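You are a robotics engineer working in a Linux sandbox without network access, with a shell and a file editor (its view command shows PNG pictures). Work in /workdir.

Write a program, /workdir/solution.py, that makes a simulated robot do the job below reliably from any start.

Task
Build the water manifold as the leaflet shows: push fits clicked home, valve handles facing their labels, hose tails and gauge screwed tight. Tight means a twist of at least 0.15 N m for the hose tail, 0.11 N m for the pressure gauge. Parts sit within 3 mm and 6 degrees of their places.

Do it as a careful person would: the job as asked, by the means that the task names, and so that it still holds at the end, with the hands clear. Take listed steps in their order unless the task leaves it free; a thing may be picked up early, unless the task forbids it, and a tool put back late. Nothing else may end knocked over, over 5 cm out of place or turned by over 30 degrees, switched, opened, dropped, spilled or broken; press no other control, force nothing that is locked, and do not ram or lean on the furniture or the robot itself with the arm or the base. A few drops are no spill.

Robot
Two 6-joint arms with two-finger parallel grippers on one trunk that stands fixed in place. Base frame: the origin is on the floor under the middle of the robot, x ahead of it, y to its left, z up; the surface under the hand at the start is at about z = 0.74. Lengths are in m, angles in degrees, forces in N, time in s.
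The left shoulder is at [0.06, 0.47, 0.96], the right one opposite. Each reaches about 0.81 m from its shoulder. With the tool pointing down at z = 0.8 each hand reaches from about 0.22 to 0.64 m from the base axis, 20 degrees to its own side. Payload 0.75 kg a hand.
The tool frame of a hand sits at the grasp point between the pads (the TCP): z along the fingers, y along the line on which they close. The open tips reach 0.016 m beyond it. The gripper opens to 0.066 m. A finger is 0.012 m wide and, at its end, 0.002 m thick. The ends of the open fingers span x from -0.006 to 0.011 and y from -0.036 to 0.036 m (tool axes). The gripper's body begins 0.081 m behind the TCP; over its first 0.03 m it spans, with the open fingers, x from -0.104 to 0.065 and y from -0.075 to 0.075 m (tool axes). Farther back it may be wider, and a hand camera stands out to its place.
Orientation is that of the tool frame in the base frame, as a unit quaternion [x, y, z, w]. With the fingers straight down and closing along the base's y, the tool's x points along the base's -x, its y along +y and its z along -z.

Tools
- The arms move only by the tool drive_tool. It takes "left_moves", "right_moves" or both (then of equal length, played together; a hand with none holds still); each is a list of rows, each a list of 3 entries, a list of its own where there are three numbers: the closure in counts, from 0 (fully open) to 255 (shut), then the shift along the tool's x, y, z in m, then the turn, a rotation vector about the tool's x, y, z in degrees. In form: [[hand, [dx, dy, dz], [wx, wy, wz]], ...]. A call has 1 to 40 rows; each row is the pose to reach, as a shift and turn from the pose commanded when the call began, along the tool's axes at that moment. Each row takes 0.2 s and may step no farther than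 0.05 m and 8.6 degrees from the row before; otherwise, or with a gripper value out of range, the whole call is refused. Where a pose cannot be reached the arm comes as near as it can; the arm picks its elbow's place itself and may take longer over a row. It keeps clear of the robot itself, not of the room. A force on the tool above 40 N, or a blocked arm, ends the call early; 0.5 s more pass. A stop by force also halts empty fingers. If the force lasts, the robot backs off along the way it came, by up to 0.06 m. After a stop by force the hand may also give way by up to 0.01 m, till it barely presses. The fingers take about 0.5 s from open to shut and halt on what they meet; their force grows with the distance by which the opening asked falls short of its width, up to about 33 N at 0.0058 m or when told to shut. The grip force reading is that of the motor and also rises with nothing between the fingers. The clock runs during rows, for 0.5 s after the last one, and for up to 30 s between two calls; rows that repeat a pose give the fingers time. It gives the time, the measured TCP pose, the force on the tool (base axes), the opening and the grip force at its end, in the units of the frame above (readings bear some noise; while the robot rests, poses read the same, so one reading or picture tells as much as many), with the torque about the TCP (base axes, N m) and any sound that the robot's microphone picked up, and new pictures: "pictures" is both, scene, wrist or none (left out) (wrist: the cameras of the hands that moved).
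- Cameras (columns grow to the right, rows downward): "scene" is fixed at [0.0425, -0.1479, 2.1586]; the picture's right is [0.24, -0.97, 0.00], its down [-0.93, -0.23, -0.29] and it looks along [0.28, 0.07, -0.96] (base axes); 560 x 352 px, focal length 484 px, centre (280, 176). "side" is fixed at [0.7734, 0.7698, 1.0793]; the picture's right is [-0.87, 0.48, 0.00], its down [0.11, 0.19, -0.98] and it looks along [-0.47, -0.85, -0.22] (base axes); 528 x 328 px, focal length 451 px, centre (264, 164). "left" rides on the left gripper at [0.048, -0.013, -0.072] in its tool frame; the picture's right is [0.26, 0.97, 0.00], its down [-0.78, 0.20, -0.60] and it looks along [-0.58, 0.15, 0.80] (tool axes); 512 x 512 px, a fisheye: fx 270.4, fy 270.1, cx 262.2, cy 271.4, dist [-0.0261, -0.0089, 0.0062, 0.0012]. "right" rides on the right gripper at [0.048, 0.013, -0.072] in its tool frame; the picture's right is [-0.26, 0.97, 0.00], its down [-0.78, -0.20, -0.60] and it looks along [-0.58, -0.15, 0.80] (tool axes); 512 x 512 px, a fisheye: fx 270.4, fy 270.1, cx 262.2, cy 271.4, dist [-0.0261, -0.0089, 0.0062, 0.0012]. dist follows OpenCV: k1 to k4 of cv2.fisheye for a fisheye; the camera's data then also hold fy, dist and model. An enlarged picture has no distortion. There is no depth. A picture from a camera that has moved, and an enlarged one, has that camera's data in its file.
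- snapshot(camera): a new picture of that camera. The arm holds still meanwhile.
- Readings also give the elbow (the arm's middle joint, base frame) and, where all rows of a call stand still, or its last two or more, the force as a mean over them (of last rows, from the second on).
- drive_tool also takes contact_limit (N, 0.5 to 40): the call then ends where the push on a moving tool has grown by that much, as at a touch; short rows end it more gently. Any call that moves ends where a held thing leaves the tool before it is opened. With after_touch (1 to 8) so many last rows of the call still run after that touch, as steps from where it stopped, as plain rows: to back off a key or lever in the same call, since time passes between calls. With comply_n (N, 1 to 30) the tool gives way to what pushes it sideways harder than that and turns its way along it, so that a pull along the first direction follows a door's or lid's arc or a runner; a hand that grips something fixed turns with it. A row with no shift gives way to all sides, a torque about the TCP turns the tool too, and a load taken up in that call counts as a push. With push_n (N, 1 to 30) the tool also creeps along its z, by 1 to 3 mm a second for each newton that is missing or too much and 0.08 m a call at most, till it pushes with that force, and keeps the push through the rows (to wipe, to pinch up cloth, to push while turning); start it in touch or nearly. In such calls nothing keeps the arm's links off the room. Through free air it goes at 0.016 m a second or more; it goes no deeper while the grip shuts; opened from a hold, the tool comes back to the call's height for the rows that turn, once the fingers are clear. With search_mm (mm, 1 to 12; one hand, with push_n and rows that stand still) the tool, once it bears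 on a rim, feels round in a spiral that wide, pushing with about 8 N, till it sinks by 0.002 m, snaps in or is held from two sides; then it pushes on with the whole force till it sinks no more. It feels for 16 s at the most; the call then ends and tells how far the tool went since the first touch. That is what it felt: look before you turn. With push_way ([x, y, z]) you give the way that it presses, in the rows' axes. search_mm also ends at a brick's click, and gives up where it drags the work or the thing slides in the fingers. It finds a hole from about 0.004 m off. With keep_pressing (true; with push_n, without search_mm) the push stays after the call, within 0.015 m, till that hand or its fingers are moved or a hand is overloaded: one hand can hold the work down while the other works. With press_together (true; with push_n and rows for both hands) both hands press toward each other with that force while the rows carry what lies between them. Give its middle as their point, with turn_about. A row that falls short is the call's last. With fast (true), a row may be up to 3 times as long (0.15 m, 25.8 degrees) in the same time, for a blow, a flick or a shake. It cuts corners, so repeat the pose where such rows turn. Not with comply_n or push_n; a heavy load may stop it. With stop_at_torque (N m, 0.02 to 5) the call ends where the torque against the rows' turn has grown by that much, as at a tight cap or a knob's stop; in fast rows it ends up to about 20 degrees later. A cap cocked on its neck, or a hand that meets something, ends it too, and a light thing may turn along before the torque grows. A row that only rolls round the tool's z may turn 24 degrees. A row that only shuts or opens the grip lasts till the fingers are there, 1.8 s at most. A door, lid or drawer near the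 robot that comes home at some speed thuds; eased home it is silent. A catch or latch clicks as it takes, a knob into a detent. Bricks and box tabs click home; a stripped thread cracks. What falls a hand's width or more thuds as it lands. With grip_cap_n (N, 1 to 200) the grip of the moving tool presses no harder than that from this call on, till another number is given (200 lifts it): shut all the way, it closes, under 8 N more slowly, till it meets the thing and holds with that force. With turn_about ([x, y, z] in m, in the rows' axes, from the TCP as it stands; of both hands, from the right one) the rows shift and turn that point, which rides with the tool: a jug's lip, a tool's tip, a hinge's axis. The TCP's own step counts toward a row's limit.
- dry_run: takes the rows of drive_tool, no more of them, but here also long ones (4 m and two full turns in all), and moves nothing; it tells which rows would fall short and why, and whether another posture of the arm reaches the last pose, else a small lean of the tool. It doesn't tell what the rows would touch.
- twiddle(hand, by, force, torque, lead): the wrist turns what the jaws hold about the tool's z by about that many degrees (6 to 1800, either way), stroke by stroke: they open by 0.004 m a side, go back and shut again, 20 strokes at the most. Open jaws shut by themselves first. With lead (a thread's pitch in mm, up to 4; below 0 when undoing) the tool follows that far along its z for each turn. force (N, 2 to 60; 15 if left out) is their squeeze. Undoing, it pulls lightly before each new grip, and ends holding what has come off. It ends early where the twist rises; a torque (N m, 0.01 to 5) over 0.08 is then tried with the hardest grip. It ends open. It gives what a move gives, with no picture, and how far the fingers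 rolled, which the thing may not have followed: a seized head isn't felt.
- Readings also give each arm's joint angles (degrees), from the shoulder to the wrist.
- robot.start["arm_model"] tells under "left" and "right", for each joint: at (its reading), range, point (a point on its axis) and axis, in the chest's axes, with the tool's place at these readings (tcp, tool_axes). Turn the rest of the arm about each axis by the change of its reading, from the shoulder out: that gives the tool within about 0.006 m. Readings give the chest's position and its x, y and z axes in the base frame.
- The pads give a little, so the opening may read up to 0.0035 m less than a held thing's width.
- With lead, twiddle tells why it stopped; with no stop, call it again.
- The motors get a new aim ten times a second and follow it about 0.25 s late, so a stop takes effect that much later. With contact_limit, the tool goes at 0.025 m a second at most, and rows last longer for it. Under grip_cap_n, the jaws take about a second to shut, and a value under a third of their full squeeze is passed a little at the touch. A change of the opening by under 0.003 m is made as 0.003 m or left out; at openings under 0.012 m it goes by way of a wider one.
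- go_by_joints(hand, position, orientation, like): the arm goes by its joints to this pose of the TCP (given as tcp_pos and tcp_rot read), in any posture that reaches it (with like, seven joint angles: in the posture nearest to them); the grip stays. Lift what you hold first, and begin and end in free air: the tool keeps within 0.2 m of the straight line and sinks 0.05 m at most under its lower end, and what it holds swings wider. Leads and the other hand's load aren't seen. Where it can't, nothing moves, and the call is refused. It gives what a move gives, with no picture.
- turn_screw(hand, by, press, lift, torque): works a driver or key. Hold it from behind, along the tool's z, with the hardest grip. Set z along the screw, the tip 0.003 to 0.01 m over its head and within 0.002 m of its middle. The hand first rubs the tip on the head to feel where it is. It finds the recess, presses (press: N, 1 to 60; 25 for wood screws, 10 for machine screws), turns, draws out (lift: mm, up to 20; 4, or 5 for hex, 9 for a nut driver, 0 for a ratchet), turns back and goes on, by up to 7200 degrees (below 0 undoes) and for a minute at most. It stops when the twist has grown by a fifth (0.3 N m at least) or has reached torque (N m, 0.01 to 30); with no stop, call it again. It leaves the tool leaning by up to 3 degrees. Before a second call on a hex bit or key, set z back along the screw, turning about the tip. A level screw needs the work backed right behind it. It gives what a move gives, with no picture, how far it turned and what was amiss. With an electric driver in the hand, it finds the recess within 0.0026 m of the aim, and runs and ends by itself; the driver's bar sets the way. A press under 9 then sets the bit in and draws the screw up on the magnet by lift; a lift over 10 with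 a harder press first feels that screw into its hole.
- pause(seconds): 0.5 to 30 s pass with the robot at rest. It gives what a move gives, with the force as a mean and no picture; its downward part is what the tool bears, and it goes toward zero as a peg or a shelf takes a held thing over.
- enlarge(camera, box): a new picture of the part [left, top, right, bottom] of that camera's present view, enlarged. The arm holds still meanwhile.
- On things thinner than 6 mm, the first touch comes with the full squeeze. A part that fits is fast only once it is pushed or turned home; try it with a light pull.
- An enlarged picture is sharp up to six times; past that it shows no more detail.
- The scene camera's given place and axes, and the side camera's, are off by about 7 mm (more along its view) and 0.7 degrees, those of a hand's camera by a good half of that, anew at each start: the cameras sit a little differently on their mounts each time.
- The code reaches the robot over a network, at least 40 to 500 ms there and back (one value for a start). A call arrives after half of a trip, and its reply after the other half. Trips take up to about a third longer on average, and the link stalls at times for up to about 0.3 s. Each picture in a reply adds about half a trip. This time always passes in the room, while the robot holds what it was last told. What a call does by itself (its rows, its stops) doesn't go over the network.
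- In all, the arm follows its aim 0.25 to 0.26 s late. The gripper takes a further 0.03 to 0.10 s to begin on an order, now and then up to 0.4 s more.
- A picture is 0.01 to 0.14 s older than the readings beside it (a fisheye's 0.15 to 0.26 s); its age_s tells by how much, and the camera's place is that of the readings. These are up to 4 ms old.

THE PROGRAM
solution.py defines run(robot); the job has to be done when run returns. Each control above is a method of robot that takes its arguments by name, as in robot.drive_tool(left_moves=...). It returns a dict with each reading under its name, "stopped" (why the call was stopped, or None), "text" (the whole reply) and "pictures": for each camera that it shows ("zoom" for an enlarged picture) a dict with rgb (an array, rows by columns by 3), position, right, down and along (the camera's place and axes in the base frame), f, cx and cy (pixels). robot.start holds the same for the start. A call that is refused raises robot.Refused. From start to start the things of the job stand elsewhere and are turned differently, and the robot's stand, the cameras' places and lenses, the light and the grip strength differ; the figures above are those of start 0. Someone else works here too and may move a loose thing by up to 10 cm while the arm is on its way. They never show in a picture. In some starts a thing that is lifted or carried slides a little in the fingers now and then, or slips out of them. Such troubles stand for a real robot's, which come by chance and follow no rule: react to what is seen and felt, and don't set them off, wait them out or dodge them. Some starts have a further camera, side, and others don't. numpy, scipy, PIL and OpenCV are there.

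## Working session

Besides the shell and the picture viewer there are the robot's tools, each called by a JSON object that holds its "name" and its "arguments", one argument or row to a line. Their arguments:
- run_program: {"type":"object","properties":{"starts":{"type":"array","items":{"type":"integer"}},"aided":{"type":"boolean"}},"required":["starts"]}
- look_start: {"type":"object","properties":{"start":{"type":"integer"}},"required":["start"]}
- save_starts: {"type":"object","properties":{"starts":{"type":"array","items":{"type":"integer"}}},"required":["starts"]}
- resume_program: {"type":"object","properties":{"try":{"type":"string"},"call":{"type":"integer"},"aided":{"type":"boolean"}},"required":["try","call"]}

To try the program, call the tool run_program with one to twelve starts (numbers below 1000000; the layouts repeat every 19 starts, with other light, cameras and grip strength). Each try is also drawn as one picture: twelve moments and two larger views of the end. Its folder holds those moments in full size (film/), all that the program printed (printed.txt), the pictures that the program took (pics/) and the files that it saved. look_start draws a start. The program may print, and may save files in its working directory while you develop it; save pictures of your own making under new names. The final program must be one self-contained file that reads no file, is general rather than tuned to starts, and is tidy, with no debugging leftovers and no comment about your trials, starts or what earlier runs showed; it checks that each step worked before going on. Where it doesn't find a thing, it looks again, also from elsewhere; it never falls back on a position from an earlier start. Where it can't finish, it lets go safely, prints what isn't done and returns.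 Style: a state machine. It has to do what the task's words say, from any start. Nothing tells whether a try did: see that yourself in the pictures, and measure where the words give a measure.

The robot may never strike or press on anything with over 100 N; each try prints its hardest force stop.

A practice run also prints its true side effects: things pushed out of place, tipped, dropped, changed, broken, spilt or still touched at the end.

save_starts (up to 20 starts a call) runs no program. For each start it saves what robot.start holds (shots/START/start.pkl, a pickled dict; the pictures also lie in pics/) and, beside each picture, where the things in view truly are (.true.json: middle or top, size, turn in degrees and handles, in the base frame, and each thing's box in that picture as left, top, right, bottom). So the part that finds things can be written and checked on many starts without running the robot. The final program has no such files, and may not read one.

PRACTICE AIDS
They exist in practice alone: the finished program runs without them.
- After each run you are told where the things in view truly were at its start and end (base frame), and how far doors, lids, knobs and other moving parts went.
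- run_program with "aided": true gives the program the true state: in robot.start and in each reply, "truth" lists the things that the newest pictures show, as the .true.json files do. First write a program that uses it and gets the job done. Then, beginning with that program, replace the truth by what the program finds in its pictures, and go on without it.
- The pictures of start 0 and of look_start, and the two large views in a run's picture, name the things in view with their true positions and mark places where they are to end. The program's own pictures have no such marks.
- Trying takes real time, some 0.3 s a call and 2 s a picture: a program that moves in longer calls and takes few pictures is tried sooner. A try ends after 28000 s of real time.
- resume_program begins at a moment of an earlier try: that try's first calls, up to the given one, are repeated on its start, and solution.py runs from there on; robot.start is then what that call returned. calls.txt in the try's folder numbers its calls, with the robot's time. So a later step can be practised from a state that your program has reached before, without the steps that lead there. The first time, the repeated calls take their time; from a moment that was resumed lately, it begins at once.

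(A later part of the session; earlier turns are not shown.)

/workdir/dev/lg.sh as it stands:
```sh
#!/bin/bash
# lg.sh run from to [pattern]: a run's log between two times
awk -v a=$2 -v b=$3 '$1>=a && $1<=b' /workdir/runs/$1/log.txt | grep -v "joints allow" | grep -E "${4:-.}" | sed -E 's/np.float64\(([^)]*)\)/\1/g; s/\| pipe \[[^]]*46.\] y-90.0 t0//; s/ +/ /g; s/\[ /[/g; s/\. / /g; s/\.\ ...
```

{"name": "run_program", "arguments": {
  "starts": [0,1,3,4,7,9,10,11,13,14,16,17],
  "aided": true
}}

```text
start 0: the program ran to its end; ended at 867 s after 647 calls; force stops 0; side effects: none; picture: runs/028_start0/film.png
truly, at the start (base frame, m): strainer washer middle [0.349, -0.437, 0.761], turned 147.0 degrees; strainer washer middle [0.567, -0.247, 0.761], turned 163.0 degrees; strainer washer middle [0.363, -0.345, 0.761], turned -136.0 degrees; short riser pipe middle [0.345, 0.218, 0.765], turned -24.0 degrees; red valve middle [0.58, 0.034, 0.768], turned -67.0 degrees; hose tail middle [0.413, 0.263, 0.767], turned 23.0 degrees; medium riser pipe middle [0.291, 0.173, 0.764], turned -38.0 degrees; blue valve middle [0.395, 0.35, 0.768], turned -115.0 degrees; hose tail middle [0.326, 0.021, 0.767], turned -51.0 degrees; long riser pipe middle [0.591, 0.174, 0.764], turned -74.0 degrees; yellow valve middle [0.358, 0.105, 0.768], turned -17.0 degrees; hose tail middle [0.31, -0.339, 0.767], turned 97.0 degrees; gauge adaptor middle [0.37, -0.223, 0.769], turned 29.0 degrees; pressure gauge middle [0.642, -0.31, 0.758], turned 144.0 degrees; manifold pipe middle [0.465, -0.04, 0.786], turned -90.0 degrees; manifold work board middle [0.445, -0.04, 0.752], turned -90.0 degrees
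truly, at the end (base frame, m): strainer washer middle [0.475, 0.088, 0.916], turned 76.0 degrees; strainer washer middle [0.478, 0.087, 0.901], turned 146.0 degrees; strainer washer middle [0.476, 0.003, 0.918], turned 60.0 degrees; short riser pipe middle [0.477, 0.088, 0.829], turned -177.0 degrees; red valve middle [0.469, 0.087, 0.871], turned -87.0 degrees; hose tail middle [0.413, 0.263, 0.767], turned 23.0 degrees; medium riser pipe middle [0.477, 0.003, 0.838], turned -166.0 degrees; blue valve middle [0.469, 0.003, 0.887], turned -88.0 degrees; hose tail middle [0.326, 0.021, 0.767], turned -51.0 degrees; long riser pipe middle [0.477, -0.082, 0.847], turned -180.0 degrees; yellow valve middle [0.469, -0.082, 0.906], turned -87.0 degrees; hose tail middle [0.31, -0.339, 0.767], turned 97.0 degrees; gauge adaptor middle [0.478, -0.167, 0.824], turned -128.0 degrees; pressure gauge middle [0.34, -0.098, 0.768], turned -121.0 degrees
strainer washer on the red valve: it does not sit in its place
strainer washer on the red valve: the strainer washer is not seen in the hand
strainer washer on the yellow valve: the strainer washer is not where it was seen
strainer washer on the yellow valve: there is no way to take it
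strainer washer on the yellow valve: there is no way to take it
strainer washer on the yellow valve: there is no way to take it
strainer washer on the yellow valve: there is no way to take it
strainer washer on the yellow valve: there is no way to take it
strainer washer on the yellow valve: there is no way to take it
strainer washer on the yellow valve: there is no way to take it
strainer washer on the yellow valve: there is no way to take it
strainer washer on the yellow valve: there is no way to take it
strainer washer on the yellow valve: there is no way to take it
strainer washer on the yellow valve: the strainer washer is not where it was seen
Not done: strainer washer on the yellow valve, hose tail on the yellow valve, hose tail on the blue valve, hose tail on the red valve, pressure gauge

start 1: the program ran to its end; ended at 1916 s after 1129 calls; force stops 0; side effects: none; picture: runs/028_start1/film.png
truly, at the start (base frame, m): strainer washer middle [0.433, -0.122, 0.761], turned 92.0 degrees; strainer washer middle [0.389, -0.156, 0.761], turned -169.0 degrees; strainer washer middle [0.467, -0.354, 0.761], turned -105.0 degrees; short riser pipe middle [0.649, 0.407, 0.764], turned 91.0 degrees; red valve middle [0.566, 0.437, 0.756], turned 80.0 degrees; hose tail middle [0.324, 0.192, 0.759], turned 127.0 degrees; medium riser pipe middle [0.616, 0.349, 0.765], turned 92.0 degrees; blue valve middle [0.654, 0.216, 0.768], turned 66.0 degrees; hose tail middle [0.621, 0.103, 0.767], turned -86.0 degrees; long riser pipe middle [0.387, 0.163, 0.765], turned -128.0 degrees; yellow valve middle [0.415, 0.366, 0.768], turned -126.0 degrees; hose tail middle [0.364, -0.012, 0.767], turned -10.0 degrees; gauge adaptor middle [0.631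, -0.204, 0.769], turned -153.0 degrees; pressure gauge middle [0.554, -0.365, 0.77], turned -170.0 degrees; manifold pipe middle [0.515, 0.01, 0.786], turned -90.0 degrees; manifold work board middle [0.495, 0.01, 0.752], turned -90.0 degrees
truly, at the end (base frame, m): strainer washer middle [0.525, 0.136, 0.901], turned 89.0 degrees; strainer washer middle [0.526, 0.051, 0.918], turned 179.0 degrees; strainer washer middle [0.526, -0.034, 0.936], turned 21.0 degrees; short riser pipe middle [0.526, 0.137, 0.829], turned -165.0 degrees; red valve middle [0.518, 0.137, 0.871], turned -91.0 degrees; hose tail middle [0.525, 0.136, 0.917], turned 138.0 degrees; medium riser pipe middle [0.526, 0.052, 0.838], turned -156.0 degrees; blue valve middle [0.518, 0.052, 0.887], turned -91.0 degrees; hose tail middle [0.526, 0.052, 0.934], turned 54.0 degrees; long riser pipe middle [0.526, -0.033, 0.847], turned -63.0 degrees; yellow valve middle [0.518, -0.033, 0.906], turned -91.0 degrees; hose tail middle [0.526, -0.033, 0.952], turned 118.0 degrees; gauge adaptor middle [0.526, -0.118, 0.824], turned -112.0 degrees; pressure gauge middle [0.525, -0.118, 0.857], turned 51.0 degrees
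blue valve: something is in the way of the left hand
hose tail on the red valve: there is no way to take it
The manifold is built.

start 3: the program ran to its end; ended at 1845 s after 973 calls; force stops 0; side effects: none; picture: runs/028_start3/film.png
truly, at the start (base frame, m): strainer washer middle [0.423, -0.005, 0.761], turned 86.0 degrees; strainer washer middle [0.38, -0.211, 0.761], turned 147.0 degrees; strainer washer middle [0.381, -0.265, 0.761], turned 145.0 degrees; short riser pipe middle [0.552, 0.406, 0.765], turned -85.0 degrees; red valve middle [0.346, 0.393, 0.768], turned 85.0 degrees; hose tail middle [0.327, 0.295, 0.759], turned -100.0 degrees; medium riser pipe middle [0.504, 0.414, 0.788], turned 40.0 degrees; blue valve middle [0.391, 0.504, 0.768], turned -25.0 degrees; hose tail middle [0.323, -0.048, 0.762], turned 167.0 degrees; long riser pipe middle [0.529, 0.484, 0.764], turned -26.0 degrees; yellow valve middle [0.425, 0.4, 0.771], turned -107.0 degrees; hose tail middle [0.351, 0.057, 0.767], turned -133.0 degrees; gauge adaptor middle [0.37, -0.147, 0.769], turned 22.0 degrees; pressure gauge middle [0.524, -0.264, 0.77], turned -89.0 degrees; manifold pipe middle [0.515, 0.11, 0.786], turned -90.0 degrees; manifold work board middle [0.495, 0.11, 0.752], turned -90.0 degrees
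truly, at the end (base frame, m): strainer washer middle [0.526, 0.236, 0.901], turned 80.0 degrees; strainer washer middle [0.526, 0.067, 0.936], turned 5.0 degrees; strainer washer middle [0.526, 0.152, 0.918], turned -108.0 degrees; short riser pipe middle [0.526, 0.237, 0.829], turned -172.0 degrees; red valve middle [0.518, 0.237, 0.871], turned -90.0 degrees; hose tail middle [0.525, 0.152, 0.934], turned -173.0 degrees; medium riser pipe middle [0.526, 0.152, 0.838], turned 138.0 degrees; blue valve middle [0.518, 0.152, 0.887], turned -90.0 degrees; hose tail middle [0.526, 0.237, 0.917], turned 121.0 degrees; long riser pipe middle [0.526, 0.067, 0.847], turned 175.0 degrees; yellow valve middle [0.517, 0.067, 0.905], turned -91.0 degrees; hose tail middle [0.525, 0.067, 0.952], turned 71.0 degrees; gauge adaptor middle [0.526, -0.018, 0.824], turned -163.0 degrees; pressure gauge middle [0.525, -0.018, 0.856], turned 173.0 degrees
strainer washer on the yellow valve: the right arm was stopped in row 5 (right hand): the held thing left the tool; the commanded pose is now the measured one
The manifold is built.

start 4: the program ran to its end; ended at 1869 s after 1113 calls; force stops 0; side effects: none; picture: runs/028_start4/film.png
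truly, at the start (base frame, m): strainer washer middle [0.466, -0.378, 0.761], turned -83.0 degrees; strainer washer middle [0.613, -0.156, 0.761], turned -31.0 degrees; strainer washer middle [0.541, -0.212, 0.762], turned 64.0 degrees; short riser pipe middle [0.512, 0.458, 0.753], turned -64.0 degrees; red valve middle [0.677, 0.3, 0.763], turned -1.0 degrees; hose tail middle [0.427, 0.117, 0.767], turned 20.0 degrees; medium riser pipe middle [0.346, 0.209, 0.765], turned 163.0 degrees; blue valve middle [0.633, 0.436, 0.756], turned 89.0 degrees; hose tail middle [0.374, -0.064, 0.767], turned -120.0 degrees; long riser pipe middle [0.402, 0.275, 0.764], turned -59.0 degrees; yellow valve middle [0.629, 0.136, 0.768], turned 82.0 degrees; hose tail middle [0.378, -0.318, 0.767], turned -5.0 degrees; gauge adaptor middle [0.413, -0.19, 0.769], turned 165.0 degrees; pressure gauge middle [0.543, -0.366, 0.772], turned -180.0 degrees; manifold pipe middle [0.515, 0.01, 0.786], turned -90.0 degrees; manifold work board middle [0.495, 0.01, 0.752], turned -90.0 degrees
truly, at the end (base frame, m): strainer washer middle [0.527, 0.139, 0.901], turned 168.0 degrees; strainer washer middle [0.526, 0.053, 0.918], turned -80.0 degrees; strainer washer middle [0.526, -0.032, 0.936], turned 2.0 degrees; short riser pipe middle [0.526, 0.138, 0.829], turned -92.0 degrees; red valve middle [0.518, 0.138, 0.87], turned -92.0 degrees; hose tail middle [0.525, 0.053, 0.934], turned -163.0 degrees; medium riser pipe middle [0.526, 0.053, 0.838], turned -180.0 degrees; blue valve middle [0.518, 0.053, 0.887], turned -92.0 degrees; hose tail middle [0.526, -0.032, 0.952], turned 26.0 degrees; long riser pipe middle [0.526, -0.032, 0.847], turned -175.0 degrees; yellow valve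 middle [0.518, -0.032, 0.905], turned -88.0 degrees; hose tail middle [0.526, 0.138, 0.917], turned 104.0 degrees; gauge adaptor middle [0.526, -0.117, 0.824], turned -138.0 degrees; pressure gauge middle [0.525, -0.117, 0.857], turned -82.0 degrees
strainer washer on the red valve: the strainer washer cannot be held at its place
hose tail on the red valve: the right arm was stopped in row 4 (right hand): the held thing left the tool; the commanded pose is now the measured one
The manifold is built.

start 7: the program ran to its end; ended at 1482 s after 926 calls; force stops 0; side effects: none; picture: runs/028_start7/film.png
truly, at the start (base frame, m): strainer washer middle [0.423, -0.201, 0.761], turned -90.0 degrees; strainer washer middle [0.376, -0.296, 0.761], turned 140.0 degrees; strainer washer middle [0.417, -0.153, 0.761], turned -135.0 degrees; short riser pipe middle [0.582, 0.309, 0.765], turned 81.0 degrees; red valve middle [0.523, 0.422, 0.761], turned 92.0 degrees; hose tail middle [0.326, -0.171, 0.762], turned -171.0 degrees; medium riser pipe middle [0.504, 0.307, 0.765], turned -108.0 degrees; blue valve middle [0.644, 0.208, 0.768], turned -82.0 degrees; hose tail middle [0.371, 0.242, 0.767], turned 26.0 degrees; long riser pipe middle [0.378, 0.378, 0.765], turned -130.0 degrees; yellow valve middle [0.645, 0.127, 0.768], turned -8.0 degrees; hose tail middle [0.351, -0.115, 0.767], turned -11.0 degrees; gauge adaptor middle [0.474, -0.365, 0.769], turned -51.0 degrees; pressure gauge middle [0.651, -0.308, 0.77], turned 33.0 degrees; manifold pipe middle [0.515, 0.01, 0.786], turned -90.0 degrees; manifold work board middle [0.495, 0.01, 0.752], turned -90.0 degrees
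truly, at the end (base frame, m): strainer washer middle [0.527, -0.033, 0.936], turned -33.0 degrees; strainer washer middle [0.527, 0.053, 0.918], turned -154.0 degrees; strainer washer middle [0.526, 0.137, 0.901], turned -116.0 degrees; short riser pipe middle [0.527, 0.137, 0.829], turned -168.0 degrees; red valve middle [0.519, 0.137, 0.87], turned -89.0 degrees; hose tail middle [0.527, 0.137, 0.917], turned 96.0 degrees; medium riser pipe middle [0.527, 0.052, 0.838], turned -169.0 degrees; blue valve middle [0.519, 0.053, 0.887], turned -91.0 degrees; hose tail middle [0.527, 0.052, 0.934], turned 132.0 degrees; long riser pipe middle [0.527, -0.033, 0.847], turned -153.0 degrees; yellow valve middle [0.518, -0.032, 0.905], turned -92.0 degrees; hose tail middle [0.526, -0.033, 0.952], turned 86.0 degrees; gauge adaptor middle [0.526, -0.118, 0.824], turned -116.0 degrees; pressure gauge middle [0.526, -0.118, 0.857], turned 43.0 degrees
strainer washer on the blue valve: the strainer washer cannot be held at its place
The manifold is built.

start 9: the program ran to its end; ended at 1565 s after 963 calls; force stops 0; side effects: none; picture: runs/028_start9/film.png
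truly, at the start (base frame, m): strainer washer middle [0.317, -0.213, 0.761], turned 164.0 degrees; strainer washer middle [0.285, -0.122, 0.761], turned 131.0 degrees; strainer washer middle [0.338, -0.258, 0.761], turned -104.0 degrees; short riser pipe middle [0.606, 0.141, 0.764], turned 34.0 degrees; red valve middle [0.457, 0.401, 0.768], turned -149.0 degrees; hose tail middle [0.611, 0.263, 0.761], turned 5.0 degrees; medium riser pipe middle [0.638, 0.533, 0.753], turned -119.0 degrees; blue valve middle [0.308, 0.229, 0.768], turned 3.0 degrees; hose tail middle [0.352, -0.127, 0.767], turned -100.0 degrees; long riser pipe middle [0.35, 0.313, 0.765], turned 158.0 degrees; yellow valve middle [0.311, 0.157, 0.768], turned 108.0 degrees; hose tail middle [0.314, -0.025, 0.767], turned 2.0 degrees; gauge adaptor middle [0.374, -0.368, 0.757], turned -90.0 degrees; pressure gauge middle [0.471, -0.416, 0.758], turned -146.0 degrees; manifold pipe middle [0.465, 0.06, 0.786], turned -90.0 degrees; manifold work board middle [0.445, 0.06, 0.752], turned -90.0 degrees
truly, at the end (base frame, m): strainer washer middle [0.476, 0.018, 0.936], turned 85.0 degrees; strainer washer middle [0.475, 0.187, 0.901], turned 138.0 degrees; strainer washer middle [0.477, 0.103, 0.918], turned 45.0 degrees; short riser pipe middle [0.477, 0.188, 0.829], turned 59.0 degrees; red valve middle [0.468, 0.188, 0.871], turned -90.0 degrees; hose tail middle [0.476, 0.187, 0.917], turned 138.0 degrees; medium riser pipe middle [0.477, 0.103, 0.838], turned -107.0 degrees; blue valve middle [0.468, 0.103, 0.887], turned -89.0 degrees; hose tail middle [0.477, 0.103, 0.934], turned 72.0 degrees; long riser pipe middle [0.477, 0.018, 0.847], turned -164.0 degrees; yellow valve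 middle [0.468, 0.018, 0.905], turned -89.0 degrees; hose tail middle [0.477, 0.018, 0.952], turned 147.0 degrees; gauge adaptor middle [0.476, -0.067, 0.824], turned 162.0 degrees; pressure gauge middle [0.475, -0.067, 0.857], turned -151.0 degrees
strainer washer on the blue valve: the strainer washer is not where it was seen
strainer washer on the blue valve: the strainer washer is not where it was seen
strainer washer on the yellow valve: it does not sit in its place
strainer washer on the yellow valve: the right arm was stopped in row 7 (right hand): the held thing left the tool; the commanded pose is now the measured one
The manifold is built.

start 10: the program ran to its end; ended at 293 s after 213 calls; force stops 0; side effects: none; picture: runs/028_start10/film.png
truly, at the start (base frame, m): strainer washer middle [0.431, -0.152, 0.761], turned -169.0 degrees; strainer washer middle [0.402, -0.203, 0.761], turned -43.0 degrees; strainer washer middle [0.41, -0.293, 0.761], turned -140.0 degrees; short riser pipe middle [0.425, 0.191, 0.765], turned 81.0 degrees; red valve middle [0.391, 0.479, 0.765], turned 83.0 degrees; hose tail middle [0.305, 0.106, 0.755], turned 172.0 degrees; medium riser pipe middle [0.507, 0.558, 0.753], turned 75.0 degrees; blue valve middle [0.345, 0.352, 0.768], turned 56.0 degrees; hose tail middle [0.326, -0.081, 0.761], turned -149.0 degrees; long riser pipe middle [0.384, 0.248, 0.765], turned 69.0 degrees; yellow valve middle [0.616, 0.175, 0.768], turned -76.0 degrees; hose tail middle [0.368, 0.193, 0.767], turned 36.0 degrees; gauge adaptor middle [0.46, -0.26, 0.774], turned -90.0 degrees; pressure gauge middle [0.503, -0.334, 0.77], turned 0.0 degrees; manifold pipe middle [0.515, 0.06, 0.786], turned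 -90.0 degrees; manifold work board middle [0.495, 0.06, 0.752], turned -90.0 degrees
truly, at the end (base frame, m): strainer washer middle [0.431, -0.152, 0.761], turned -169.0 degrees; strainer washer middle [0.402, -0.203, 0.761], turned -43.0 degrees; strainer washer middle [0.41, -0.293, 0.761], turned -140.0 degrees; short riser pipe middle [0.528, 0.187, 0.829], turned -177.0 degrees; red valve middle [0.391, 0.479, 0.765], turned 83.0 degrees; hose tail middle [0.305, 0.106, 0.755], turned 172.0 degrees; medium riser pipe middle [0.527, 0.102, 0.838], turned -95.0 degrees; blue valve middle [0.345, 0.352, 0.768], turned 56.0 degrees; hose tail middle [0.326, -0.081, 0.761], turned -149.0 degrees; long riser pipe middle [0.527, 0.017, 0.847], turned 136.0 degrees; yellow valve middle [0.616, 0.175, 0.768], turned -76.0 degrees; hose tail middle [0.368, 0.193, 0.767], turned 36.0 degrees; gauge adaptor middle [0.46, -0.26, 0.774], turned -90.0 degrees; pressure gauge middle [0.503, -0.334, 0.77], turned 0.0 degrees
gauge adaptor: it is nowhere to be seen
gauge adaptor: it is nowhere to be seen
gauge adaptor: it is nowhere to be seen
Not done: gauge adaptor, red valve, blue valve, yellow valve, strainer washer on the red valve, strainer washer on the blue valve, strainer washer on the yellow valve, hose tail on the yellow valve, hose tail on the blue valve, hose tail on the red valve, pressure gauge

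start 11: the program ran to its end; ended at 1740 s after 945 calls; force stops 0; side effects: none; picture: runs/028_start11/film.png
truly, at the start (base frame, m): strainer washer middle [0.352, -0.374, 0.761], turned -90.0 degrees; strainer washer middle [0.394, -0.331, 0.762], turned -1.0 degrees; strainer washer middle [0.298, -0.179, 0.761], turned -21.0 degrees; short riser pipe middle [0.34, 0.445, 0.753], turned -97.0 degrees; red valve middle [0.589, 0.27, 0.768], turned 115.0 degrees; hose tail middle [0.377, 0.268, 0.767], turned 33.0 degrees; medium riser pipe middle [0.439, 0.349, 0.764], turned 178.0 degrees; blue valve middle [0.562, 0.133, 0.77], turned -113.0 degrees; hose tail middle [0.342, 0.023, 0.767], turned 62.0 degrees; long riser pipe middle [0.363, 0.106, 0.765], turned 175.0 degrees; yellow valve middle [0.569, 0.022, 0.768], turned 178.0 degrees; hose tail middle [0.257, -0.125, 0.755], turned -155.0 degrees; gauge adaptor middle [0.561, -0.209, 0.769], turned -112.0 degrees; pressure gauge middle [0.443, -0.418, 0.77], turned 15.0 degrees; manifold pipe middle [0.465, -0.04, 0.786], turned -90.0 degrees; manifold work board middle [0.445, -0.04, 0.752], turned -90.0 degrees
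truly, at the end (base frame, m): strainer washer middle [0.477, -0.081, 0.936], turned 17.0 degrees; strainer washer middle [0.475, 0.004, 0.918], turned 95.0 degrees; strainer washer middle [0.476, 0.089, 0.901], turned -57.0 degrees; short riser pipe middle [0.476, 0.089, 0.829], turned 84.0 degrees; red valve middle [0.468, 0.088, 0.87], turned -90.0 degrees; hose tail middle [0.476, 0.004, 0.934], turned 153.0 degrees; medium riser pipe middle [0.476, 0.004, 0.838], turned -165.0 degrees; blue valve middle [0.468, 0.004, 0.887], turned -90.0 degrees; hose tail middle [0.476, -0.081, 0.952], turned 123.0 degrees; long riser pipe middle [0.476, -0.081, 0.847], turned -150.0 degrees; yellow valve middle [0.468, -0.082, 0.905], turned -89.0 degrees; hose tail middle [0.475, 0.088, 0.917], turned 151.0 degrees; gauge adaptor middle [0.476, -0.167, 0.824], turned -71.0 degrees; pressure gauge middle [0.475, -0.167, 0.857], turned 28.0 degrees
pressure gauge: the pressure gauge is not where it was seen
The manifold is built.

start 13: the program ran to its end; ended at 955 s after 683 calls; force stops 0; side effects: none; picture: runs/028_start13/film.png
truly, at the start (base frame, m): strainer washer middle [0.411, -0.163, 0.761], turned -179.0 degrees; strainer washer middle [0.398, -0.351, 0.761], turned 53.0 degrees; strainer washer middle [0.669, -0.157, 0.751], turned -106.0 degrees; short riser pipe middle [0.342, -0.017, 0.764], turned -107.0 degrees; red valve middle [0.588, 0.404, 0.768], turned 151.0 degrees; hose tail middle [0.699, 0.186, 0.755], turned -101.0 degrees; medium riser pipe middle [0.347, 0.086, 0.764], turned -84.0 degrees; blue valve middle [0.483, 0.402, 0.768], turned 156.0 degrees; hose tail middle [0.368, 0.122, 0.767], turned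 -105.0 degrees; long riser pipe middle [0.398, 0.217, 0.765], turned 18.0 degrees; yellow valve middle [0.427, 0.29, 0.772], turned 116.0 degrees; hose tail middle [0.596, -0.196, 0.767], turned -143.0 degrees; gauge adaptor middle [0.337, -0.141, 0.768], turned 9.0 degrees; pressure gauge middle [0.505, -0.386, 0.77], turned -42.0 degrees; manifold pipe middle [0.515, 0.01, 0.786], turned -90.0 degrees; manifold work board middle [0.495, 0.01, 0.752], turned -90.0 degrees
truly, at the end (base frame, m): strainer washer middle [0.526, 0.137, 0.901], turned 38.0 degrees; strainer washer middle [0.528, 0.053, 0.925], turned 176.0 degrees; strainer washer middle [0.527, -0.033, 0.936], turned -178.0 degrees; short riser pipe middle [0.527, 0.137, 0.829], turned -170.0 degrees; red valve middle [0.519, 0.137, 0.87], turned -87.0 degrees; hose tail middle [0.699, 0.186, 0.755], turned -101.0 degrees; medium riser pipe middle [0.527, 0.052, 0.838], turned -166.0 degrees; blue valve middle [0.519, 0.052, 0.888], turned -88.0 degrees; hose tail middle [0.371, -0.039, 0.767], turned 155.0 degrees; long riser pipe middle [0.527, -0.033, 0.847], turned -136.0 degrees; yellow valve middle [0.519, -0.033, 0.905], turned -88.0 degrees; hose tail middle [0.374, 0.329, 0.767], turned 80.0 degrees; gauge adaptor middle [0.527, -0.117, 0.824], turned -85.0 degrees; pressure gauge middle [0.505, -0.386, 0.77], turned -42.0 degrees
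strainer washer on the red valve: it does not sit in its place
strainer washer on the blue valve: the strainer washer cannot be held at its place
strainer washer on the blue valve: it does not sit in its place
strainer washer on the blue valve: the strainer washer is not where it was seen
strainer washer on the blue valve: the strainer washer is not where it was seen
strainer washer on the blue valve: there is no way to take it
strainer washer on the blue valve: there is no way to take it
strainer washer on the blue valve: there is no way to take it
strainer washer on the blue valve: the strainer washer is not where it was seen
strainer washer on the blue valve: there is no way to take it
strainer washer on the blue valve: there is no way to take it
strainer washer on the blue valve: there is no way to take it
strainer washer on the blue valve: there is no way to take it
Not done: strainer washer on the blue valve, hose tail on the yellow valve, hose tail on the blue valve, hose tail on the red valve, pressure gauge

start 14: the program ran to its end; ended at 1824 s after 1103 calls; force stops 0; side effects: none; picture: runs/028_start14/film.png
truly, at the start (base frame, m): strainer washer middle [0.413, -0.17, 0.761], turned -146.0 degrees; strainer washer middle [0.349, -0.124, 0.761], turned -4.0 degrees; strainer washer middle [0.334, -0.188, 0.761], turned 63.0 degrees; short riser pipe middle [0.621, 0.21, 0.764], turned -41.0 degrees; red valve middle [0.605, 0.334, 0.768], turned 106.0 degrees; hose tail middle [0.661, 0.089, 0.761], turned 38.0 degrees; medium riser pipe middle [0.436, 0.177, 0.765], turned 12.0 degrees; blue valve middle [0.344, 0.324, 0.768], turned -54.0 degrees; hose tail middle [0.326, 0.255, 0.759], turned 171.0 degrees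; long riser pipe middle [0.44, 0.402, 0.764], turned 32.0 degrees; yellow valve middle [0.517, 0.362, 0.768], turned 95.0 degrees; hose tail middle [0.388, -0.272, 0.767], turned -84.0 degrees; gauge adaptor middle [0.398, -0.445, 0.757], turned 44.0 degrees; pressure gauge middle [0.522, -0.385, 0.77], turned -76.0 degrees; manifold pipe middle [0.515, 0.01, 0.786], turned -90.0 degrees; manifold work board middle [0.495, 0.01, 0.752], turned -90.0 degrees
truly, at the end (base frame, m): strainer washer middle [0.526, -0.033, 0.936], turned -170.0 degrees; strainer washer middle [0.527, 0.138, 0.901], turned -9.0 degrees; strainer washer middle [0.527, 0.053, 0.918], turned 56.0 degrees; short riser pipe middle [0.527, 0.138, 0.829], turned 170.0 degrees; red valve middle [0.519, 0.138, 0.87], turned -90.0 degrees; hose tail middle [0.527, -0.033, 0.952], turned 118.0 degrees; medium riser pipe middle [0.527, 0.053, 0.838], turned 122.0 degrees; blue valve middle [0.519, 0.053, 0.887], turned -90.0 degrees; hose tail middle [0.527, 0.053, 0.934], turned 132.0 degrees; long riser pipe middle [0.527, -0.032, 0.847], turned -175.0 degrees; yellow valve middle [0.519, -0.032, 0.906], turned -89.0 degrees; hose tail middle [0.526, 0.137, 0.917], turned 63.0 degrees; gauge adaptor middle [0.527, -0.117, 0.824], turned -83.0 degrees; pressure gauge middle [0.526, -0.117, 0.857], turned -159.0 degrees
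strainer washer on the yellow valve: the strainer washer is not where it was seen
pressure gauge: the pressure gauge is not where it was seen
The manifold is built.

start 16: the program ran to its end; ended at 1568 s after 950 calls; force stops 0; side effects: none; picture: runs/028_start16/film.png
truly, at the start (base frame, m): strainer washer middle [0.348, -0.167, 0.761], turned -145.0 degrees; strainer washer middle [0.327, -0.069, 0.761], turned 35.0 degrees; strainer washer middle [0.571, -0.115, 0.761], turned 51.0 degrees; short riser pipe middle [0.371, 0.289, 0.764], turned 1.0 degrees; red valve middle [0.623, 0.34, 0.764], turned -52.0 degrees; hose tail middle [0.36, 0.533, 0.755], turned -42.0 degrees; medium riser pipe middle [0.466, 0.349, 0.765], turned -81.0 degrees; blue valve middle [0.58, 0.232, 0.768], turned 76.0 degrees; hose tail middle [0.276, -0.009, 0.762], turned -165.0 degrees; long riser pipe middle [0.323, 0.302, 0.765], turned -46.0 degrees; yellow valve middle [0.604, 0.143, 0.767], turned -19.0 degrees; hose tail middle [0.327, 0.052, 0.767], turned -88.0 degrees; gauge adaptor middle [0.35, -0.335, 0.769], turned -56.0 degrees; pressure gauge middle [0.475, -0.229, 0.771], turned 43.0 degrees; manifold pipe middle [0.465, 0.06, 0.786], turned -90.0 degrees; manifold work board middle [0.445, 0.06, 0.752], turned -90.0 degrees
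truly, at the end (base frame, m): strainer washer middle [0.476, 0.102, 0.918], turned 72.0 degrees; strainer washer middle [0.477, 0.188, 0.901], turned -21.0 degrees; strainer washer middle [0.477, 0.018, 0.936], turned 51.0 degrees; short riser pipe middle [0.477, 0.187, 0.829], turned 93.0 degrees; red valve middle [0.468, 0.187, 0.87], turned -90.0 degrees; hose tail middle [0.476, 0.102, 0.934], turned 63.0 degrees; medium riser pipe middle [0.477, 0.102, 0.838], turned 135.0 degrees; blue valve middle [0.468, 0.102, 0.888], turned -90.0 degrees; hose tail middle [0.476, 0.187, 0.917], turned 118.0 degrees; long riser pipe middle [0.477, 0.017, 0.847], turned 130.0 degrees; yellow valve middle [0.468, 0.017, 0.905], turned -89.0 degrees; hose tail middle [0.477, 0.017, 0.952], turned 125.0 degrees; gauge adaptor middle [0.477, -0.068, 0.824], turned 114.0 degrees; pressure gauge middle [0.476, -0.068, 0.856], turned -98.0 degrees
yellow valve: the left arm did not get where it was sent
strainer washer on the blue valve: it does not sit in its place
The manifold is built.

start 17: the program ran to its end; ended at 232 s after 219 calls; force stops 0; side effects: none; picture: runs/028_start17/film.png
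truly, at the start (base frame, m): strainer washer middle [0.393, -0.289, 0.761], turned 130.0 degrees; strainer washer middle [0.502, -0.21, 0.762], turned -55.0 degrees; strainer washer middle [0.415, -0.355, 0.761], turned -172.0 degrees; short riser pipe middle [0.419, 0.015, 0.765], turned -86.0 degrees; red valve middle [0.346, 0.285, 0.768], turned -81.0 degrees; hose tail middle [0.305, -0.189, 0.755], turned -164.0 degrees; medium riser pipe middle [0.65, 0.217, 0.765], turned -13.0 degrees; blue valve middle [0.379, 0.139, 0.768], turned 61.0 degrees; hose tail middle [0.411, -0.119, 0.767], turned 33.0 degrees; long riser pipe middle [0.646, 0.161, 0.764], turned 82.0 degrees; yellow valve middle [0.319, 0.211, 0.761], turned -180.0 degrees; hose tail middle [0.375, -0.055, 0.767], turned 12.0 degrees; gauge adaptor middle [0.642, -0.224, 0.769], turned 172.0 degrees; pressure gauge middle [0.523, -0.366, 0.77], turned 169.0 degrees; manifold pipe middle [0.515, 0.01, 0.786], turned -90.0 degrees; manifold work board middle [0.495, 0.01, 0.752], turned -90.0 degrees
truly, at the end (base frame, m): strainer washer middle [0.393, -0.289, 0.761], turned 129.0 degrees; strainer washer middle [0.502, -0.21, 0.762], turned -55.0 degrees; strainer washer middle [0.415, -0.355, 0.761], turned -172.0 degrees; short riser pipe middle [0.526, 0.138, 0.829], turned -126.0 degrees; red valve middle [0.346, 0.285, 0.768], turned -81.0 degrees; hose tail middle [0.305, -0.189, 0.755], turned -164.0 degrees; medium riser pipe middle [0.526, 0.053, 0.838], turned -164.0 degrees; blue valve middle [0.379, 0.139, 0.768], turned 61.0 degrees; hose tail middle [0.411, -0.119, 0.767], turned 33.0 degrees; long riser pipe middle [0.526, -0.032, 0.847], turned 165.0 degrees; yellow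 valve middle [0.319, 0.211, 0.761], turned -180.0 degrees; hose tail middle [0.375, -0.055, 0.767], turned 12.0 degrees; gauge adaptor middle [0.677, -0.282, 0.757], turned -180.0 degrees; pressure gauge middle [0.523, -0.366, 0.77], turned 169.0 degrees
gauge adaptor: the right arm was stopped in row 5 (right hand): the held thing left the tool; the commanded pose is now the measured one
gauge adaptor: there is no way to take it
gauge adaptor: there is no way to take it
gauge adaptor: there is no way to take it
gauge adaptor: there is no way to take it
gauge adaptor: there is no way to take it
gauge adaptor: there is no way to take it
gauge adaptor: there is no way to take it
gauge adaptor: there is no way to take it
gauge adaptor: there is no way to take it
gauge adaptor: there is no way to take it
gauge adaptor: there is no way to take it
Not done: gauge adaptor, red valve, blue valve, yellow valve, strainer washer on the red valve, strainer washer on the blue valve, strainer washer on the yellow valve, hose tail on the yellow valve, hose tail on the blue valve, hose tail on the red valve, pressure gauge
```

```bash
cd /workdir; for s in 1 3 7 16; do echo == $s; bash dev/lg.sh 028_start$s 0 3000 "F(20|25|30|35) |total|standing (hose|press)|cpu" 130 | sed -E 's/\| (riser|washer|pipe)[^|]*//g; s/mine.*//' | grep -vE "total (9[0-9][0-9]|10[0-4][0-9]) "; done | head -150
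```

```text
== 1
 685.0 standing hose tail [0.68] True 0 [-0.8 0.7 6.2] [0.3 -0.3 -0.1] 5.0
 826.0 truth total 1084 | valve [4 -42 165] y-2 t0 | tail [12 -42 212] y252 t0 
 832.5 truth total 1110 | valve [3 -42 165] y-2 t1 | tail [11 -42 212] y226 t1 
 842.8 turned -26.1 of -58.0 F30 True tz 0.01 -0.18 Fz 15 0 [-0.1 -0.5 0.6] [-0.5 -0.5 -0 ] 0.0339
 845.6 truth total 1136 | valve [3 -42 165] y-7 t2 | tail [10 -44 212] y200 t2 
 855.3 turned -6.5 of -10.0 F30 False tz -0.23 0.50 Fz 20 15 [-3.2 4.8 1.6] [-0.1 -3 -0 ] 0.0322
 858.5 truth total 1143 | valve [3 -42 166] y-8 t3 | tail [9 -45 212] y199 t3 
 866.0 turned -7.1 of -58.0 F30 True tz 0.09 -0.09 Fz 22 -5 [-2.7 2.1 1.8] [-0.5 -1.5 -0 ] 0.0339
 868.2 truth total 1150 | valve [3 -40 165] y-17 t2 | tail [10 -43 212] y191 t2 
 878.8 turned -8.1 of -10.0 F30 False tz 0.04 0.24 Fz 22 17 [-1.9 2.4 2.6] [-0 -1.1 -0 ] 0.0338
 882.1 truth total 1158 | valve [4 -40 166] y-24 t2 | tail [10 -44 212] y185 t2 
 892.4 turned -8.5 of -10.0 F35 False tz -0.10 0.23 Fz 23 16 [-1.2 -3.2 -2.3] [-1.1 -1 -0 ] 0.0346
 895.5 truth total 1166 | valve [4 -38 166] y-31 t1 | tail [10 -43 212] y179 t1 
 905.3 turned -7.9 of -10.0 F35 False tz 0.06 0.26 Fz 14 15 [-2 -1.3 -2 ] [-0.8 -1.2 -0 ] 0.0347
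 908.4 truth total 1174 | valve [5 -38 166] y-38 t2 | tail [10 -44 212] y171 t2 
 914.6 turned -1.8 of -10.0 F35 True tz -0.04 -0.10 Fz 16 -4 [-1.6 0.8 2.1] [-0.6 -1.5 -0 ] 0.0342
 917.0 truth total 1176 | valve [6 -37 165] y-40 t1 | tail [11 -43 212] y169 t1 
 926.5 turned -8.3 of -10.0 F35 False tz 0.12 0.27 Fz 14 14 [-2 -0.5 -3.5] [-0.8 -0.9 -0 ] 0.0339
 929.9 truth total 1184 | valve [6 -36 166] y-49 t1 | tail [11 -43 212] y159 t1 
 937.0 turned -3.1 of -10.0 F35 True tz 0.02 -0.10 Fz 15 -2 [-1.7 -0.9 -1.5] [-1 -1.2 -0 ] 0.0341
 939.1 truth total 1187 | valve [7 -37 166] y-51 t1 | tail [11 -44 212] y158 t1 
 949.0 turned -8.3 of -10.0 F35 False tz 0.04 0.25 Fz 15 15 [-1.5 -1.6 -3.3] [-1.1 -1 -0 ] 0.0339
 952.1 truth total 1196 | valve [7 -36 166] y-55 t1 | tail [11 -44 212] y154 t1 
 962.8 turned -8.2 of -10.0 F35 False tz 0.08 0.25 Fz 15 16 [-2 -0.2 -1.4] [-0.7 -1.7 -0 ] 0.0346
 965.9 truth total 1204 | valve [8 -36 166] y-63 t3 | tail [10 -45 212] y145 t3 
 970.8 turned -0.5 of -10.0 F35 True tz -0.15 0.03 Fz 12 1 [-0.5 -0.6 -0.6] [-0.9 -1.2 -0 ] 0.0347
 972.8 truth total 1204 | valve [9 -35 165] y-63 t0 | tail [12 -43 212] y145 t0 
 981.7 turned -8.4 of -10.0 F35 False tz -0.03 0.23 Fz 10 14 [-2 -1 -2.8] [-1 -1 -0] 0.0347
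 985.1 truth total 1213 | valve [9 -35 166] y-72 t2 | tail [10 -44 212] y136 t2 
 993.3 turned -8.6 of -10.0 F35 False tz -0.02 0.27 Fz 15 16 [-1.3 -1.3 -1.5] [-0.7 -1.2 -0 ] 0.0339
 996.7 truth total 1221 | valve [11 -34 165] y-81 t1 | tail [11 -43 212] y127 t1 
1005.2 turned -8.6 of -10.0 F35 False tz -0.24 0.28 Fz 12 14 [-2 -1.2 -2.1] [-0.8 -1 -0 ] 0.0339
1008.3 truth total 1230 | valve [11 -35 166] y-85 t2 | tail [10 -44 212] y123 t2 
1017.7 turned -8.4 of -10.0 F35 False tz -0.03 0.30 Fz 24 17 [-1 -0.9 0.8] [-0.9 -1.3 -0 ] 0.0347
1021.1 truth total 1238 | valve [12 -34 165] y267 t0 | tail [12 -43 212] y116 t0 
1025.7 turned -0.2 of -10.0 F35 True tz 0.02 0.01 Fz 15 1 [-1.1 1.2 0.2] [-0.6 -1.2 -0 ] 0.0346
1027.8 truth total 1239 | valve [13 -34 165] y267 t0 | tail [12 -43 212] y115 t0 
1036.4 turned -8.6 of -10.0 F35 False tz -0.08 0.27 Fz 22 15 [-1.3 -1.4 -3 ] [-0.9 -0.7 -0 ] 0.0347
1039.6 truth total 1247 | valve [14 -35 166] y258 t1 | tail [11 -44 212] y106 t1 
1049.9 turned -8.4 of -10.0 F35 False tz 0.14 0.28 Fz 15 15 [-1.8 0.9 -0.3] [-0.7 -1.2 -0 ] 0.0338
1053.0 truth total 1256 | valve [15 -35 166] y249 t1 | tail [11 -43 212] y98 t1 
1058.1 turned -0.9 of -10.0 F35 True tz -0.17 -0.12 Fz 13 -5 [-0.6 -1.9 -1.3] [-1.4 -0.8 -0 ] 0.0346
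1060.1 truth total 1257 | valve [15 -35 165] y249 t0 | tail [12 -43 212] y97 t0 
1066.1 turned -1.3 of -10.0 F35 True tz 0.01 -0.13 Fz 14 -4 [-1.6 -1.1 -4 ] [-1.4 -0.7 -0 ] 0.0344
1068.2 truth total 1258 | valve [15 -35 166] y248 t1 | tail [11 -43 212] y96 t1 
1071.1 standing hose tail [0.64] True 0 [-0.3 0 1.7] [2.5 -0.5 -0.4] 4.99
1166.5 standing hose tail [0.67] True 0 [-0.4 -0.1 6 ] [0.3 0.2 -14.5] 4.99
1301.6 truth total 1055 | valve [3 42 147] y-1 t2 | tail [10 41 195] y234 t2 
1310.5 truth total 1110 | valve [3 42 147] y-1 t1 | tail [11 41 194] y178 t1 
1324.8 turned -57.2 of -58.0 F30 False tz 0.12 0.18 Fz 23 13 [-1.4 -0.1 2.4] [-0.6 -0.5 -0 ] 0.0339
1329.3 truth total 1167 | valve [4 46 147] y-23 t2 | tail [11 44 194] y121 t2 
1339.3 turned -8.0 of -10.0 F35 False tz 0.05 0.32 Fz 14 15 [-0.6 1.9 2 ] [-1.9 -0.4 0 ] 0.0338
1342.3 truth total 1175 | valve [4 47 147] y-31 t1 | tail [11 43 194] y113 t1 
1352.1 turned -8.2 of -10.0 F35 False tz -0.15 0.24 Fz 21 14 [-1.8 1.4 -1 ] [-1.7 0.3 0 ] 0.0339
1355.6 truth total 1184 | valve [5 48 147] y-35 t2 | tail [11 44 194] y109 t2 
1360.6 turned -0.8 of -10.0 F35 True tz -0.04 0.10 Fz 23 3 [-0.2 1.7 1.5] [-0.9 -0 0 ] 0.0347
1363.0 truth total 1184 | valve [5 48 147] y-36 t0 | tail [12 43 194] y109 t0 
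1371.0 turned -4.6 of -10.0 F35 True tz 0.04 0.11 Fz 17 3 [-1.5 1.4 -2.6] [-1.3 0.6 0 ] 0.0347
1373.6 truth total 1189 | valve [5 48 147] y-40 t1 | tail [11 43 194] y105 t1 
1376.5 standing hose tail [0.69] True 0 [0.2 0.3 1.3] [0.7 -2.8 -16.3] 4.63
1452.2 standing hose tail [0.67] True 0 [-1.4 -0.1 6.1] [0.4 -1.3 24.3] 4.82
1572.8 truth total 1082 | valve [4 127 130] y1 t0 | tail [12 128 177] y-85 t0 
1580.4 truth total 1110 | valve [4 127 130] y1 t0 | tail [12 128 177] y247 t0 
1592.2 turned -57.0 of -58.0 F30 False tz 0.05 0.18 Fz 23 13 [-0.2 1.4 1.1] [-0.2 0.4 0 ] 0.0339
1596.7 truth total 1167 | valve [6 133 130] y-39 t1 | tail [12 129 177] y190 t1 
1603.6 turned -2.3 of -10.0 F35 True tz 0.03 -0.01 Fz 15 1 [0.1 -0.2 1.1] [-1.1 0.5 0 ] 0.0339
1605.7 truth total 1169 | valve [6 133 130] y-41 t1 | tail [13 128 177] y188 t1 
1613.1 turned -3.5 of -10.0 F35 True tz 0.01 -0.00 Fz 13 1 [-0.8 1.7 -2.7] [-0.8 0.8 0 ] 0.0339
1615.0 truth total 1173 | valve [6 134 130] y-45 t2 | tail [11 130 177] y185 t2 
1617.8 standing hose tail [0.73] True 0 [-0.7 1.6 1.9] [-0.9 -2.8 25.7] 4.91
1684.7 standing pressure gauge [0.87] True 0 [0.2 0 4.3] [-0.3 -0.1 -107.1] 1.99
1818.9 truth total 1060 | adaptor [12 -127 84] y13 t1 | gauge [12 -128 117] y197 t1 
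1829.6 turned -24.8 of -58.0 F20 True tz 0.10 -0.22 Fz 11 -4 [0.4 -0.6 1.8] [0.8 -0.1 -0 ] 0.0406
1832.3 truth total 1085 | adaptor [12 -127 84] y9 t1 | gauge [11 -127 116] y172 t1 
1840.9 turned -8.2 of -10.0 F20 False tz 0.18 0.28 Fz 10 12 [0.4 -1.1 -2.2] [0.7 -0.2 -0 ] 0.0402
1844.7 truth total 1093 | adaptor [12 -127 84] y0 t1 | gauge [11 -127 116] y162 t1 
1849.4 turned -1.1 of -58.0 F20 True tz 0.10 -0.20 Fz 10 -3 [1.1 -0.4 -1.3] [0.4 -0.1 -0 ] 0.0405
1852.3 truth total 1094 | adaptor [12 -127 84] y-2 t0 | gauge [12 -127 116] y161 t0 
1860.1 turned -8.3 of -10.0 F20 False tz -0.03 0.33 Fz 5 12 [0.7 -0.9 -2 ] [0.6 -0.3 -0 ] 0.0405
1864.1 truth total 1102 | adaptor [12 -127 84] y-11 t1 | gauge [11 -127 116] y151 t1 
1874.0 turned -7.5 of -10.0 F25 False tz 0.13 0.29 Fz 11 11 [0.3 -0.3 -1.2] [1.3 -0.1 -0 ] 0.0397
1877.3 truth total 1109 | adaptor [12 -127 84] y-20 t1 | gauge [12 -127 116] y143 t1 
1883.2 turned -0.9 of -10.0 F25 True tz 0.10 -0.06 Fz 13 -0 [1.2 -0.2 -0 ] [0.9 -0 -0 ] 0.0402
1885.2 truth total 1110 | adaptor [12 -127 84] y-21 t1 | gauge [12 -127 116] y141 t1 
1889.8 turned -0.4 of -10.0 F25 True tz -0.00 -0.08 Fz 11 -2 [1.2 -1.6 -1.8] [0.1 -0.6 0 ] 0.0402
1891.9 truth total 1111 | adaptor [12 -127 84] y-22 t1 | gauge [11 -127 117] y141 t1 
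1894.8 standing pressure gauge [0.88] True 0 [-0 -2 1.7] [1.2 -0.6 -107.6] 4.87
1915.5 cpu 170 wall 3072
== 3
 692.1 standing hose tail [0.46] False 0 [0.3 -0.1 6 ] [-1.7 2.3 15.4] 5.0
 836.6 truth total 1053 | valve [3 -43 165] y1 t0 | tail [11 -43 213] y-18 t0 
 847.5 truth total 1110 | valve [4 -43 165] y1 t0 | tail [12 -43 213] y-76 t0 
 860.4 turned -58.0 of -58.0 F30 False tz -0.05 0.02 Fz 16 14 [-0.5 0.2 1.4] [0.2 0.5 -0 ] 0.0349
 865.5 truth total 1168 | valve [4 -43 165] y1 t0 | tail [12 -43 212] y226 t0 
 873.5 turned -9.4 of -10.0 F35 False tz -0.02 0.10 Fz 15 16 [0.2 0.9 1.3] [-0.6 0.6 0 ] 0.0349
 877.3 truth total 1178 | valve [4 -42 165] y1 t0 | tail [12 -42 212] y216 t0 
 885.1 turned -10.0 of -10.0 F35 False tz 0.06 0.08 Fz 27 16 [-0.2 1 2.7] [-0.4 0.5 0 ] 0.0343
 888.7 truth total 1188 | valve [4 -42 165] y1 t0 | tail [12 -42 212] y205 t0 
 896.5 turned -9.0 of -10.0 F35 False tz 0.08 0.06 Fz 21 17 [-0.3 0.6 1.3] [-0.8 0.5 0 ] 0.0343
 900.1 truth total 1197 | valve [4 -42 165] y1 t0 | tail [12 -42 212] y197 t0 
 908.0 turned -9.5 of -10.0 F35 False tz 0.03 0.11 Fz 16 16 [-0.2 0.7 2.1] [-0.6 0.6 0 ] 0.0349
 911.6 truth total 1206 | valve [4 -42 165] y1 t0 | tail [12 -42 212] y187 t0 
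 921.1 turned -9.4 of -10.0 F35 False tz -0.03 0.07 Fz 15 15 [0.3 1 0.5] [-0.7 0.5 0 ] 0.0342
 924.9 truth total 1216 | valve [4 -42 165] y1 t1 | tail [12 -42 212] y177 t1 
 932.8 turned -9.3 of -10.0 F35 False tz -0.02 0.08 Fz 26 15 [-1 0.8 1.5] [-0.6 0.7 0 ] 0.0342
 936.4 truth total 1225 | valve [4 -42 165] y1 t0 | tail [12 -42 212] y168 t0 
 945.0 turned -8.8 of -10.0 F35 False tz 0.04 0.25 Fz 15 16 [0.1 1.2 0.9] [-1.4 0.7 0 ] 0.0347
 948.6 truth total 1234 | valve [4 -42 165] y-1 t1 | tail [11 -41 212] y160 t1 
 954.1 turned -0.4 of -10.0 F35 True tz -0.07 -0.05 Fz 13 1 [0.8 0.7 1.2] [-0.9 0.7 0 ] 0.0346
 956.6 truth total 1234 | valve [4 -42 165] y-2 t0 | tail [12 -42 212] y159 t0 
 967.0 turned -8.2 of -10.0 F35 False tz -0.06 0.24 Fz 10 16 [-1 1.3 -2.3] [-0.8 0.7 0 ] 0.0344
 970.7 truth total 1242 | valve [4 -40 165] y-10 t1 | tail [11 -41 212] y151 t1 
 981.0 turned -7.9 of -10.0 F35 False tz 0.08 0.26 Fz 16 16 [0.5 2.4 -0.1] [-1.4 0.7 0 ] 0.0337
 984.6 truth total 1250 | valve [4 -39 165] y-19 t2 | tail [11 -40 212] y142 t2 
 995.0 turned -6.8 of -10.0 F35 True tz 0.02 0.02 Fz 16 1 [0.8 1.2 0.7] [-1.2 0.5 0 ] 0.034
 997.6 truth total 1257 | valve [4 -39 165] y-20 t1 | tail [11 -42 212] y141 t1 
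1007.0 turned -8.6 of -10.0 F35 False tz -0.01 0.22 Fz 12 15 [-1.4 1.7 -4.5] [-0.6 1.1 0 ] 0.034
1010.8 truth total 1266 | valve [4 -39 165] y-22 t1 | tail [11 -41 212] y139 t1 
1021.1 turned -9.2 of -10.0 F35 False tz -0.08 0.12 Fz 15 15 [-0.6 1.4 -2.2] [-0.6 0.9 0 ] 0.0342
1024.7 truth total 1275 | valve [4 -38 165] y-24 t1 | tail [11 -41 212] y137 t1 
1035.0 turned -8.7 of -10.0 F35 False tz 0.06 0.23 Fz 27 16 [-0.4 1.3 -0.5] [-0.9 1.1 0 ] 0.0346
1038.7 truth total 1283 | valve [5 -38 165] y-28 t1 | tail [12 -41 212] y133 t1 
1045.3 turned -0.8 of -10.0 F35 True tz 0.00 0.09 Fz 15 2 [-0.4 0.9 1 ] [-1 0.8 0 ] 0.0349
1047.7 truth total 1284 | valve [5 -38 165] y-29 t0 | tail [12 -42 212] y132 t0 
1055.8 turned -4.5 of -10.0 F35 True tz -0.03 -0.08 Fz 14 -4 [-0.7 1.5 -2.5] [-1 1 0] 0.0347
1058.2 truth total 1289 | valve [5 -37 165] y-34 t1 | tail [11 -41 212] y127 t1 
1061.6 standing hose tail [0.63] True 0 [-0 0.3 1.2] [-0.3 -2.8 17.1] 4.05
1125.1 standing hose tail [0.78] True 0 [-0.5 -0.3 6.3] [0.7 -0.7 14.8] 4.94
1254.5 truth total 1081 | tail [12 42 194] y-33 t0 | valve [4 42 147] y3 t0 
1263.6 truth total 1110 | tail [12 42 194] y-62 t0 | valve [4 42 147] y3 t0 
1273.5 turned -18.4 of -58.0 F30 True tz -0.10 -0.02 Fz 20 1 [-0.3 0.5 1.2] [-0.8 0.1 -0 ] 0.0349
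1276.5 truth total 1128 | tail [12 43 194] y-80 t0 | valve [4 43 147] y2 t0 
1286.3 turned -8.1 of -10.0 F30 False tz -0.02 0.24 Fz 14 13 [-0.4 1.2 -2.3] [-0.7 0.5 0 ] 0.034
1289.8 truth total 1136 | tail [11 43 194] y-85 t1 | valve [3 43 147] y-3 t1 
1298.0 turned -10.8 of -58.0 F30 True tz -0.06 -0.02 Fz 14 1 [-0.5 0.7 -1.8] [-1 0.4 0 ] 0.0342
1300.7 truth total 1147 | tail [11 43 194] y-88 t1 | valve [4 44 147] y-6 t1 
1306.7 turned -0.6 of -10.0 F30 True tz 0.06 0.05 Fz 12 2 [0.2 1.1 -2.1] [-1 0.4 0 ] 0.0349
1309.2 truth total 1148 | tail [11 44 194] y-89 t1 | valve [4 44 147] y-6 t1 
1312.5 standing hose tail [0.79] True 0 [-0.1 0.2 1.5] [0.1 -2.4 15 ] 4.99
1379.6 standing hose tail [0.57] True 0 [1.8 0.8 6 ] [1 -1.9 10.8] 4.96
1500.0 truth total 1110 | valve [4 128 130] y2 t0 | tail [12 128 177] y233 t0 
1508.2 turned -21.9 of -58.0 F30 True tz 0.04 -0.04 Fz 20 4 [0.2 -0.4 0.8] [0.1 0.2 -0 ] 0.0349
1511.3 truth total 1132 | valve [4 128 130] y1 t0 | tail [12 128 177] y211 t0 
1519.7 turned -8.7 of -10.0 F30 False tz 0.02 0.10 Fz 20 18 [0.3 0.4 -2.9] [0.3 0.2 -0 ] 0.034
1523.2 truth total 1140 | valve [3 128 130] y1 t2 | tail [10 128 177] y211 t2 
1529.3 turned -1.7 of -58.0 F30 True tz -0.03 -0.17 Fz 8 5 [0.7 1.9 -2.3] [0.3 0.2 -0 ] 0.0347
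1531.8 truth total 1142 | valve [3 128 130] y-1 t1 | tail [10 128 177] y209 t1 
1541.9 turned -7.8 of -10.0 F30 False tz 0.08 0.17 Fz 11 17 [0.4 1.8 -2.8] [0.3 0.3 -0 ] 0.0347
1545.8 truth total 1150 | valve [3 129 130] y-6 t1 | tail [10 128 177] y205 t1 
```

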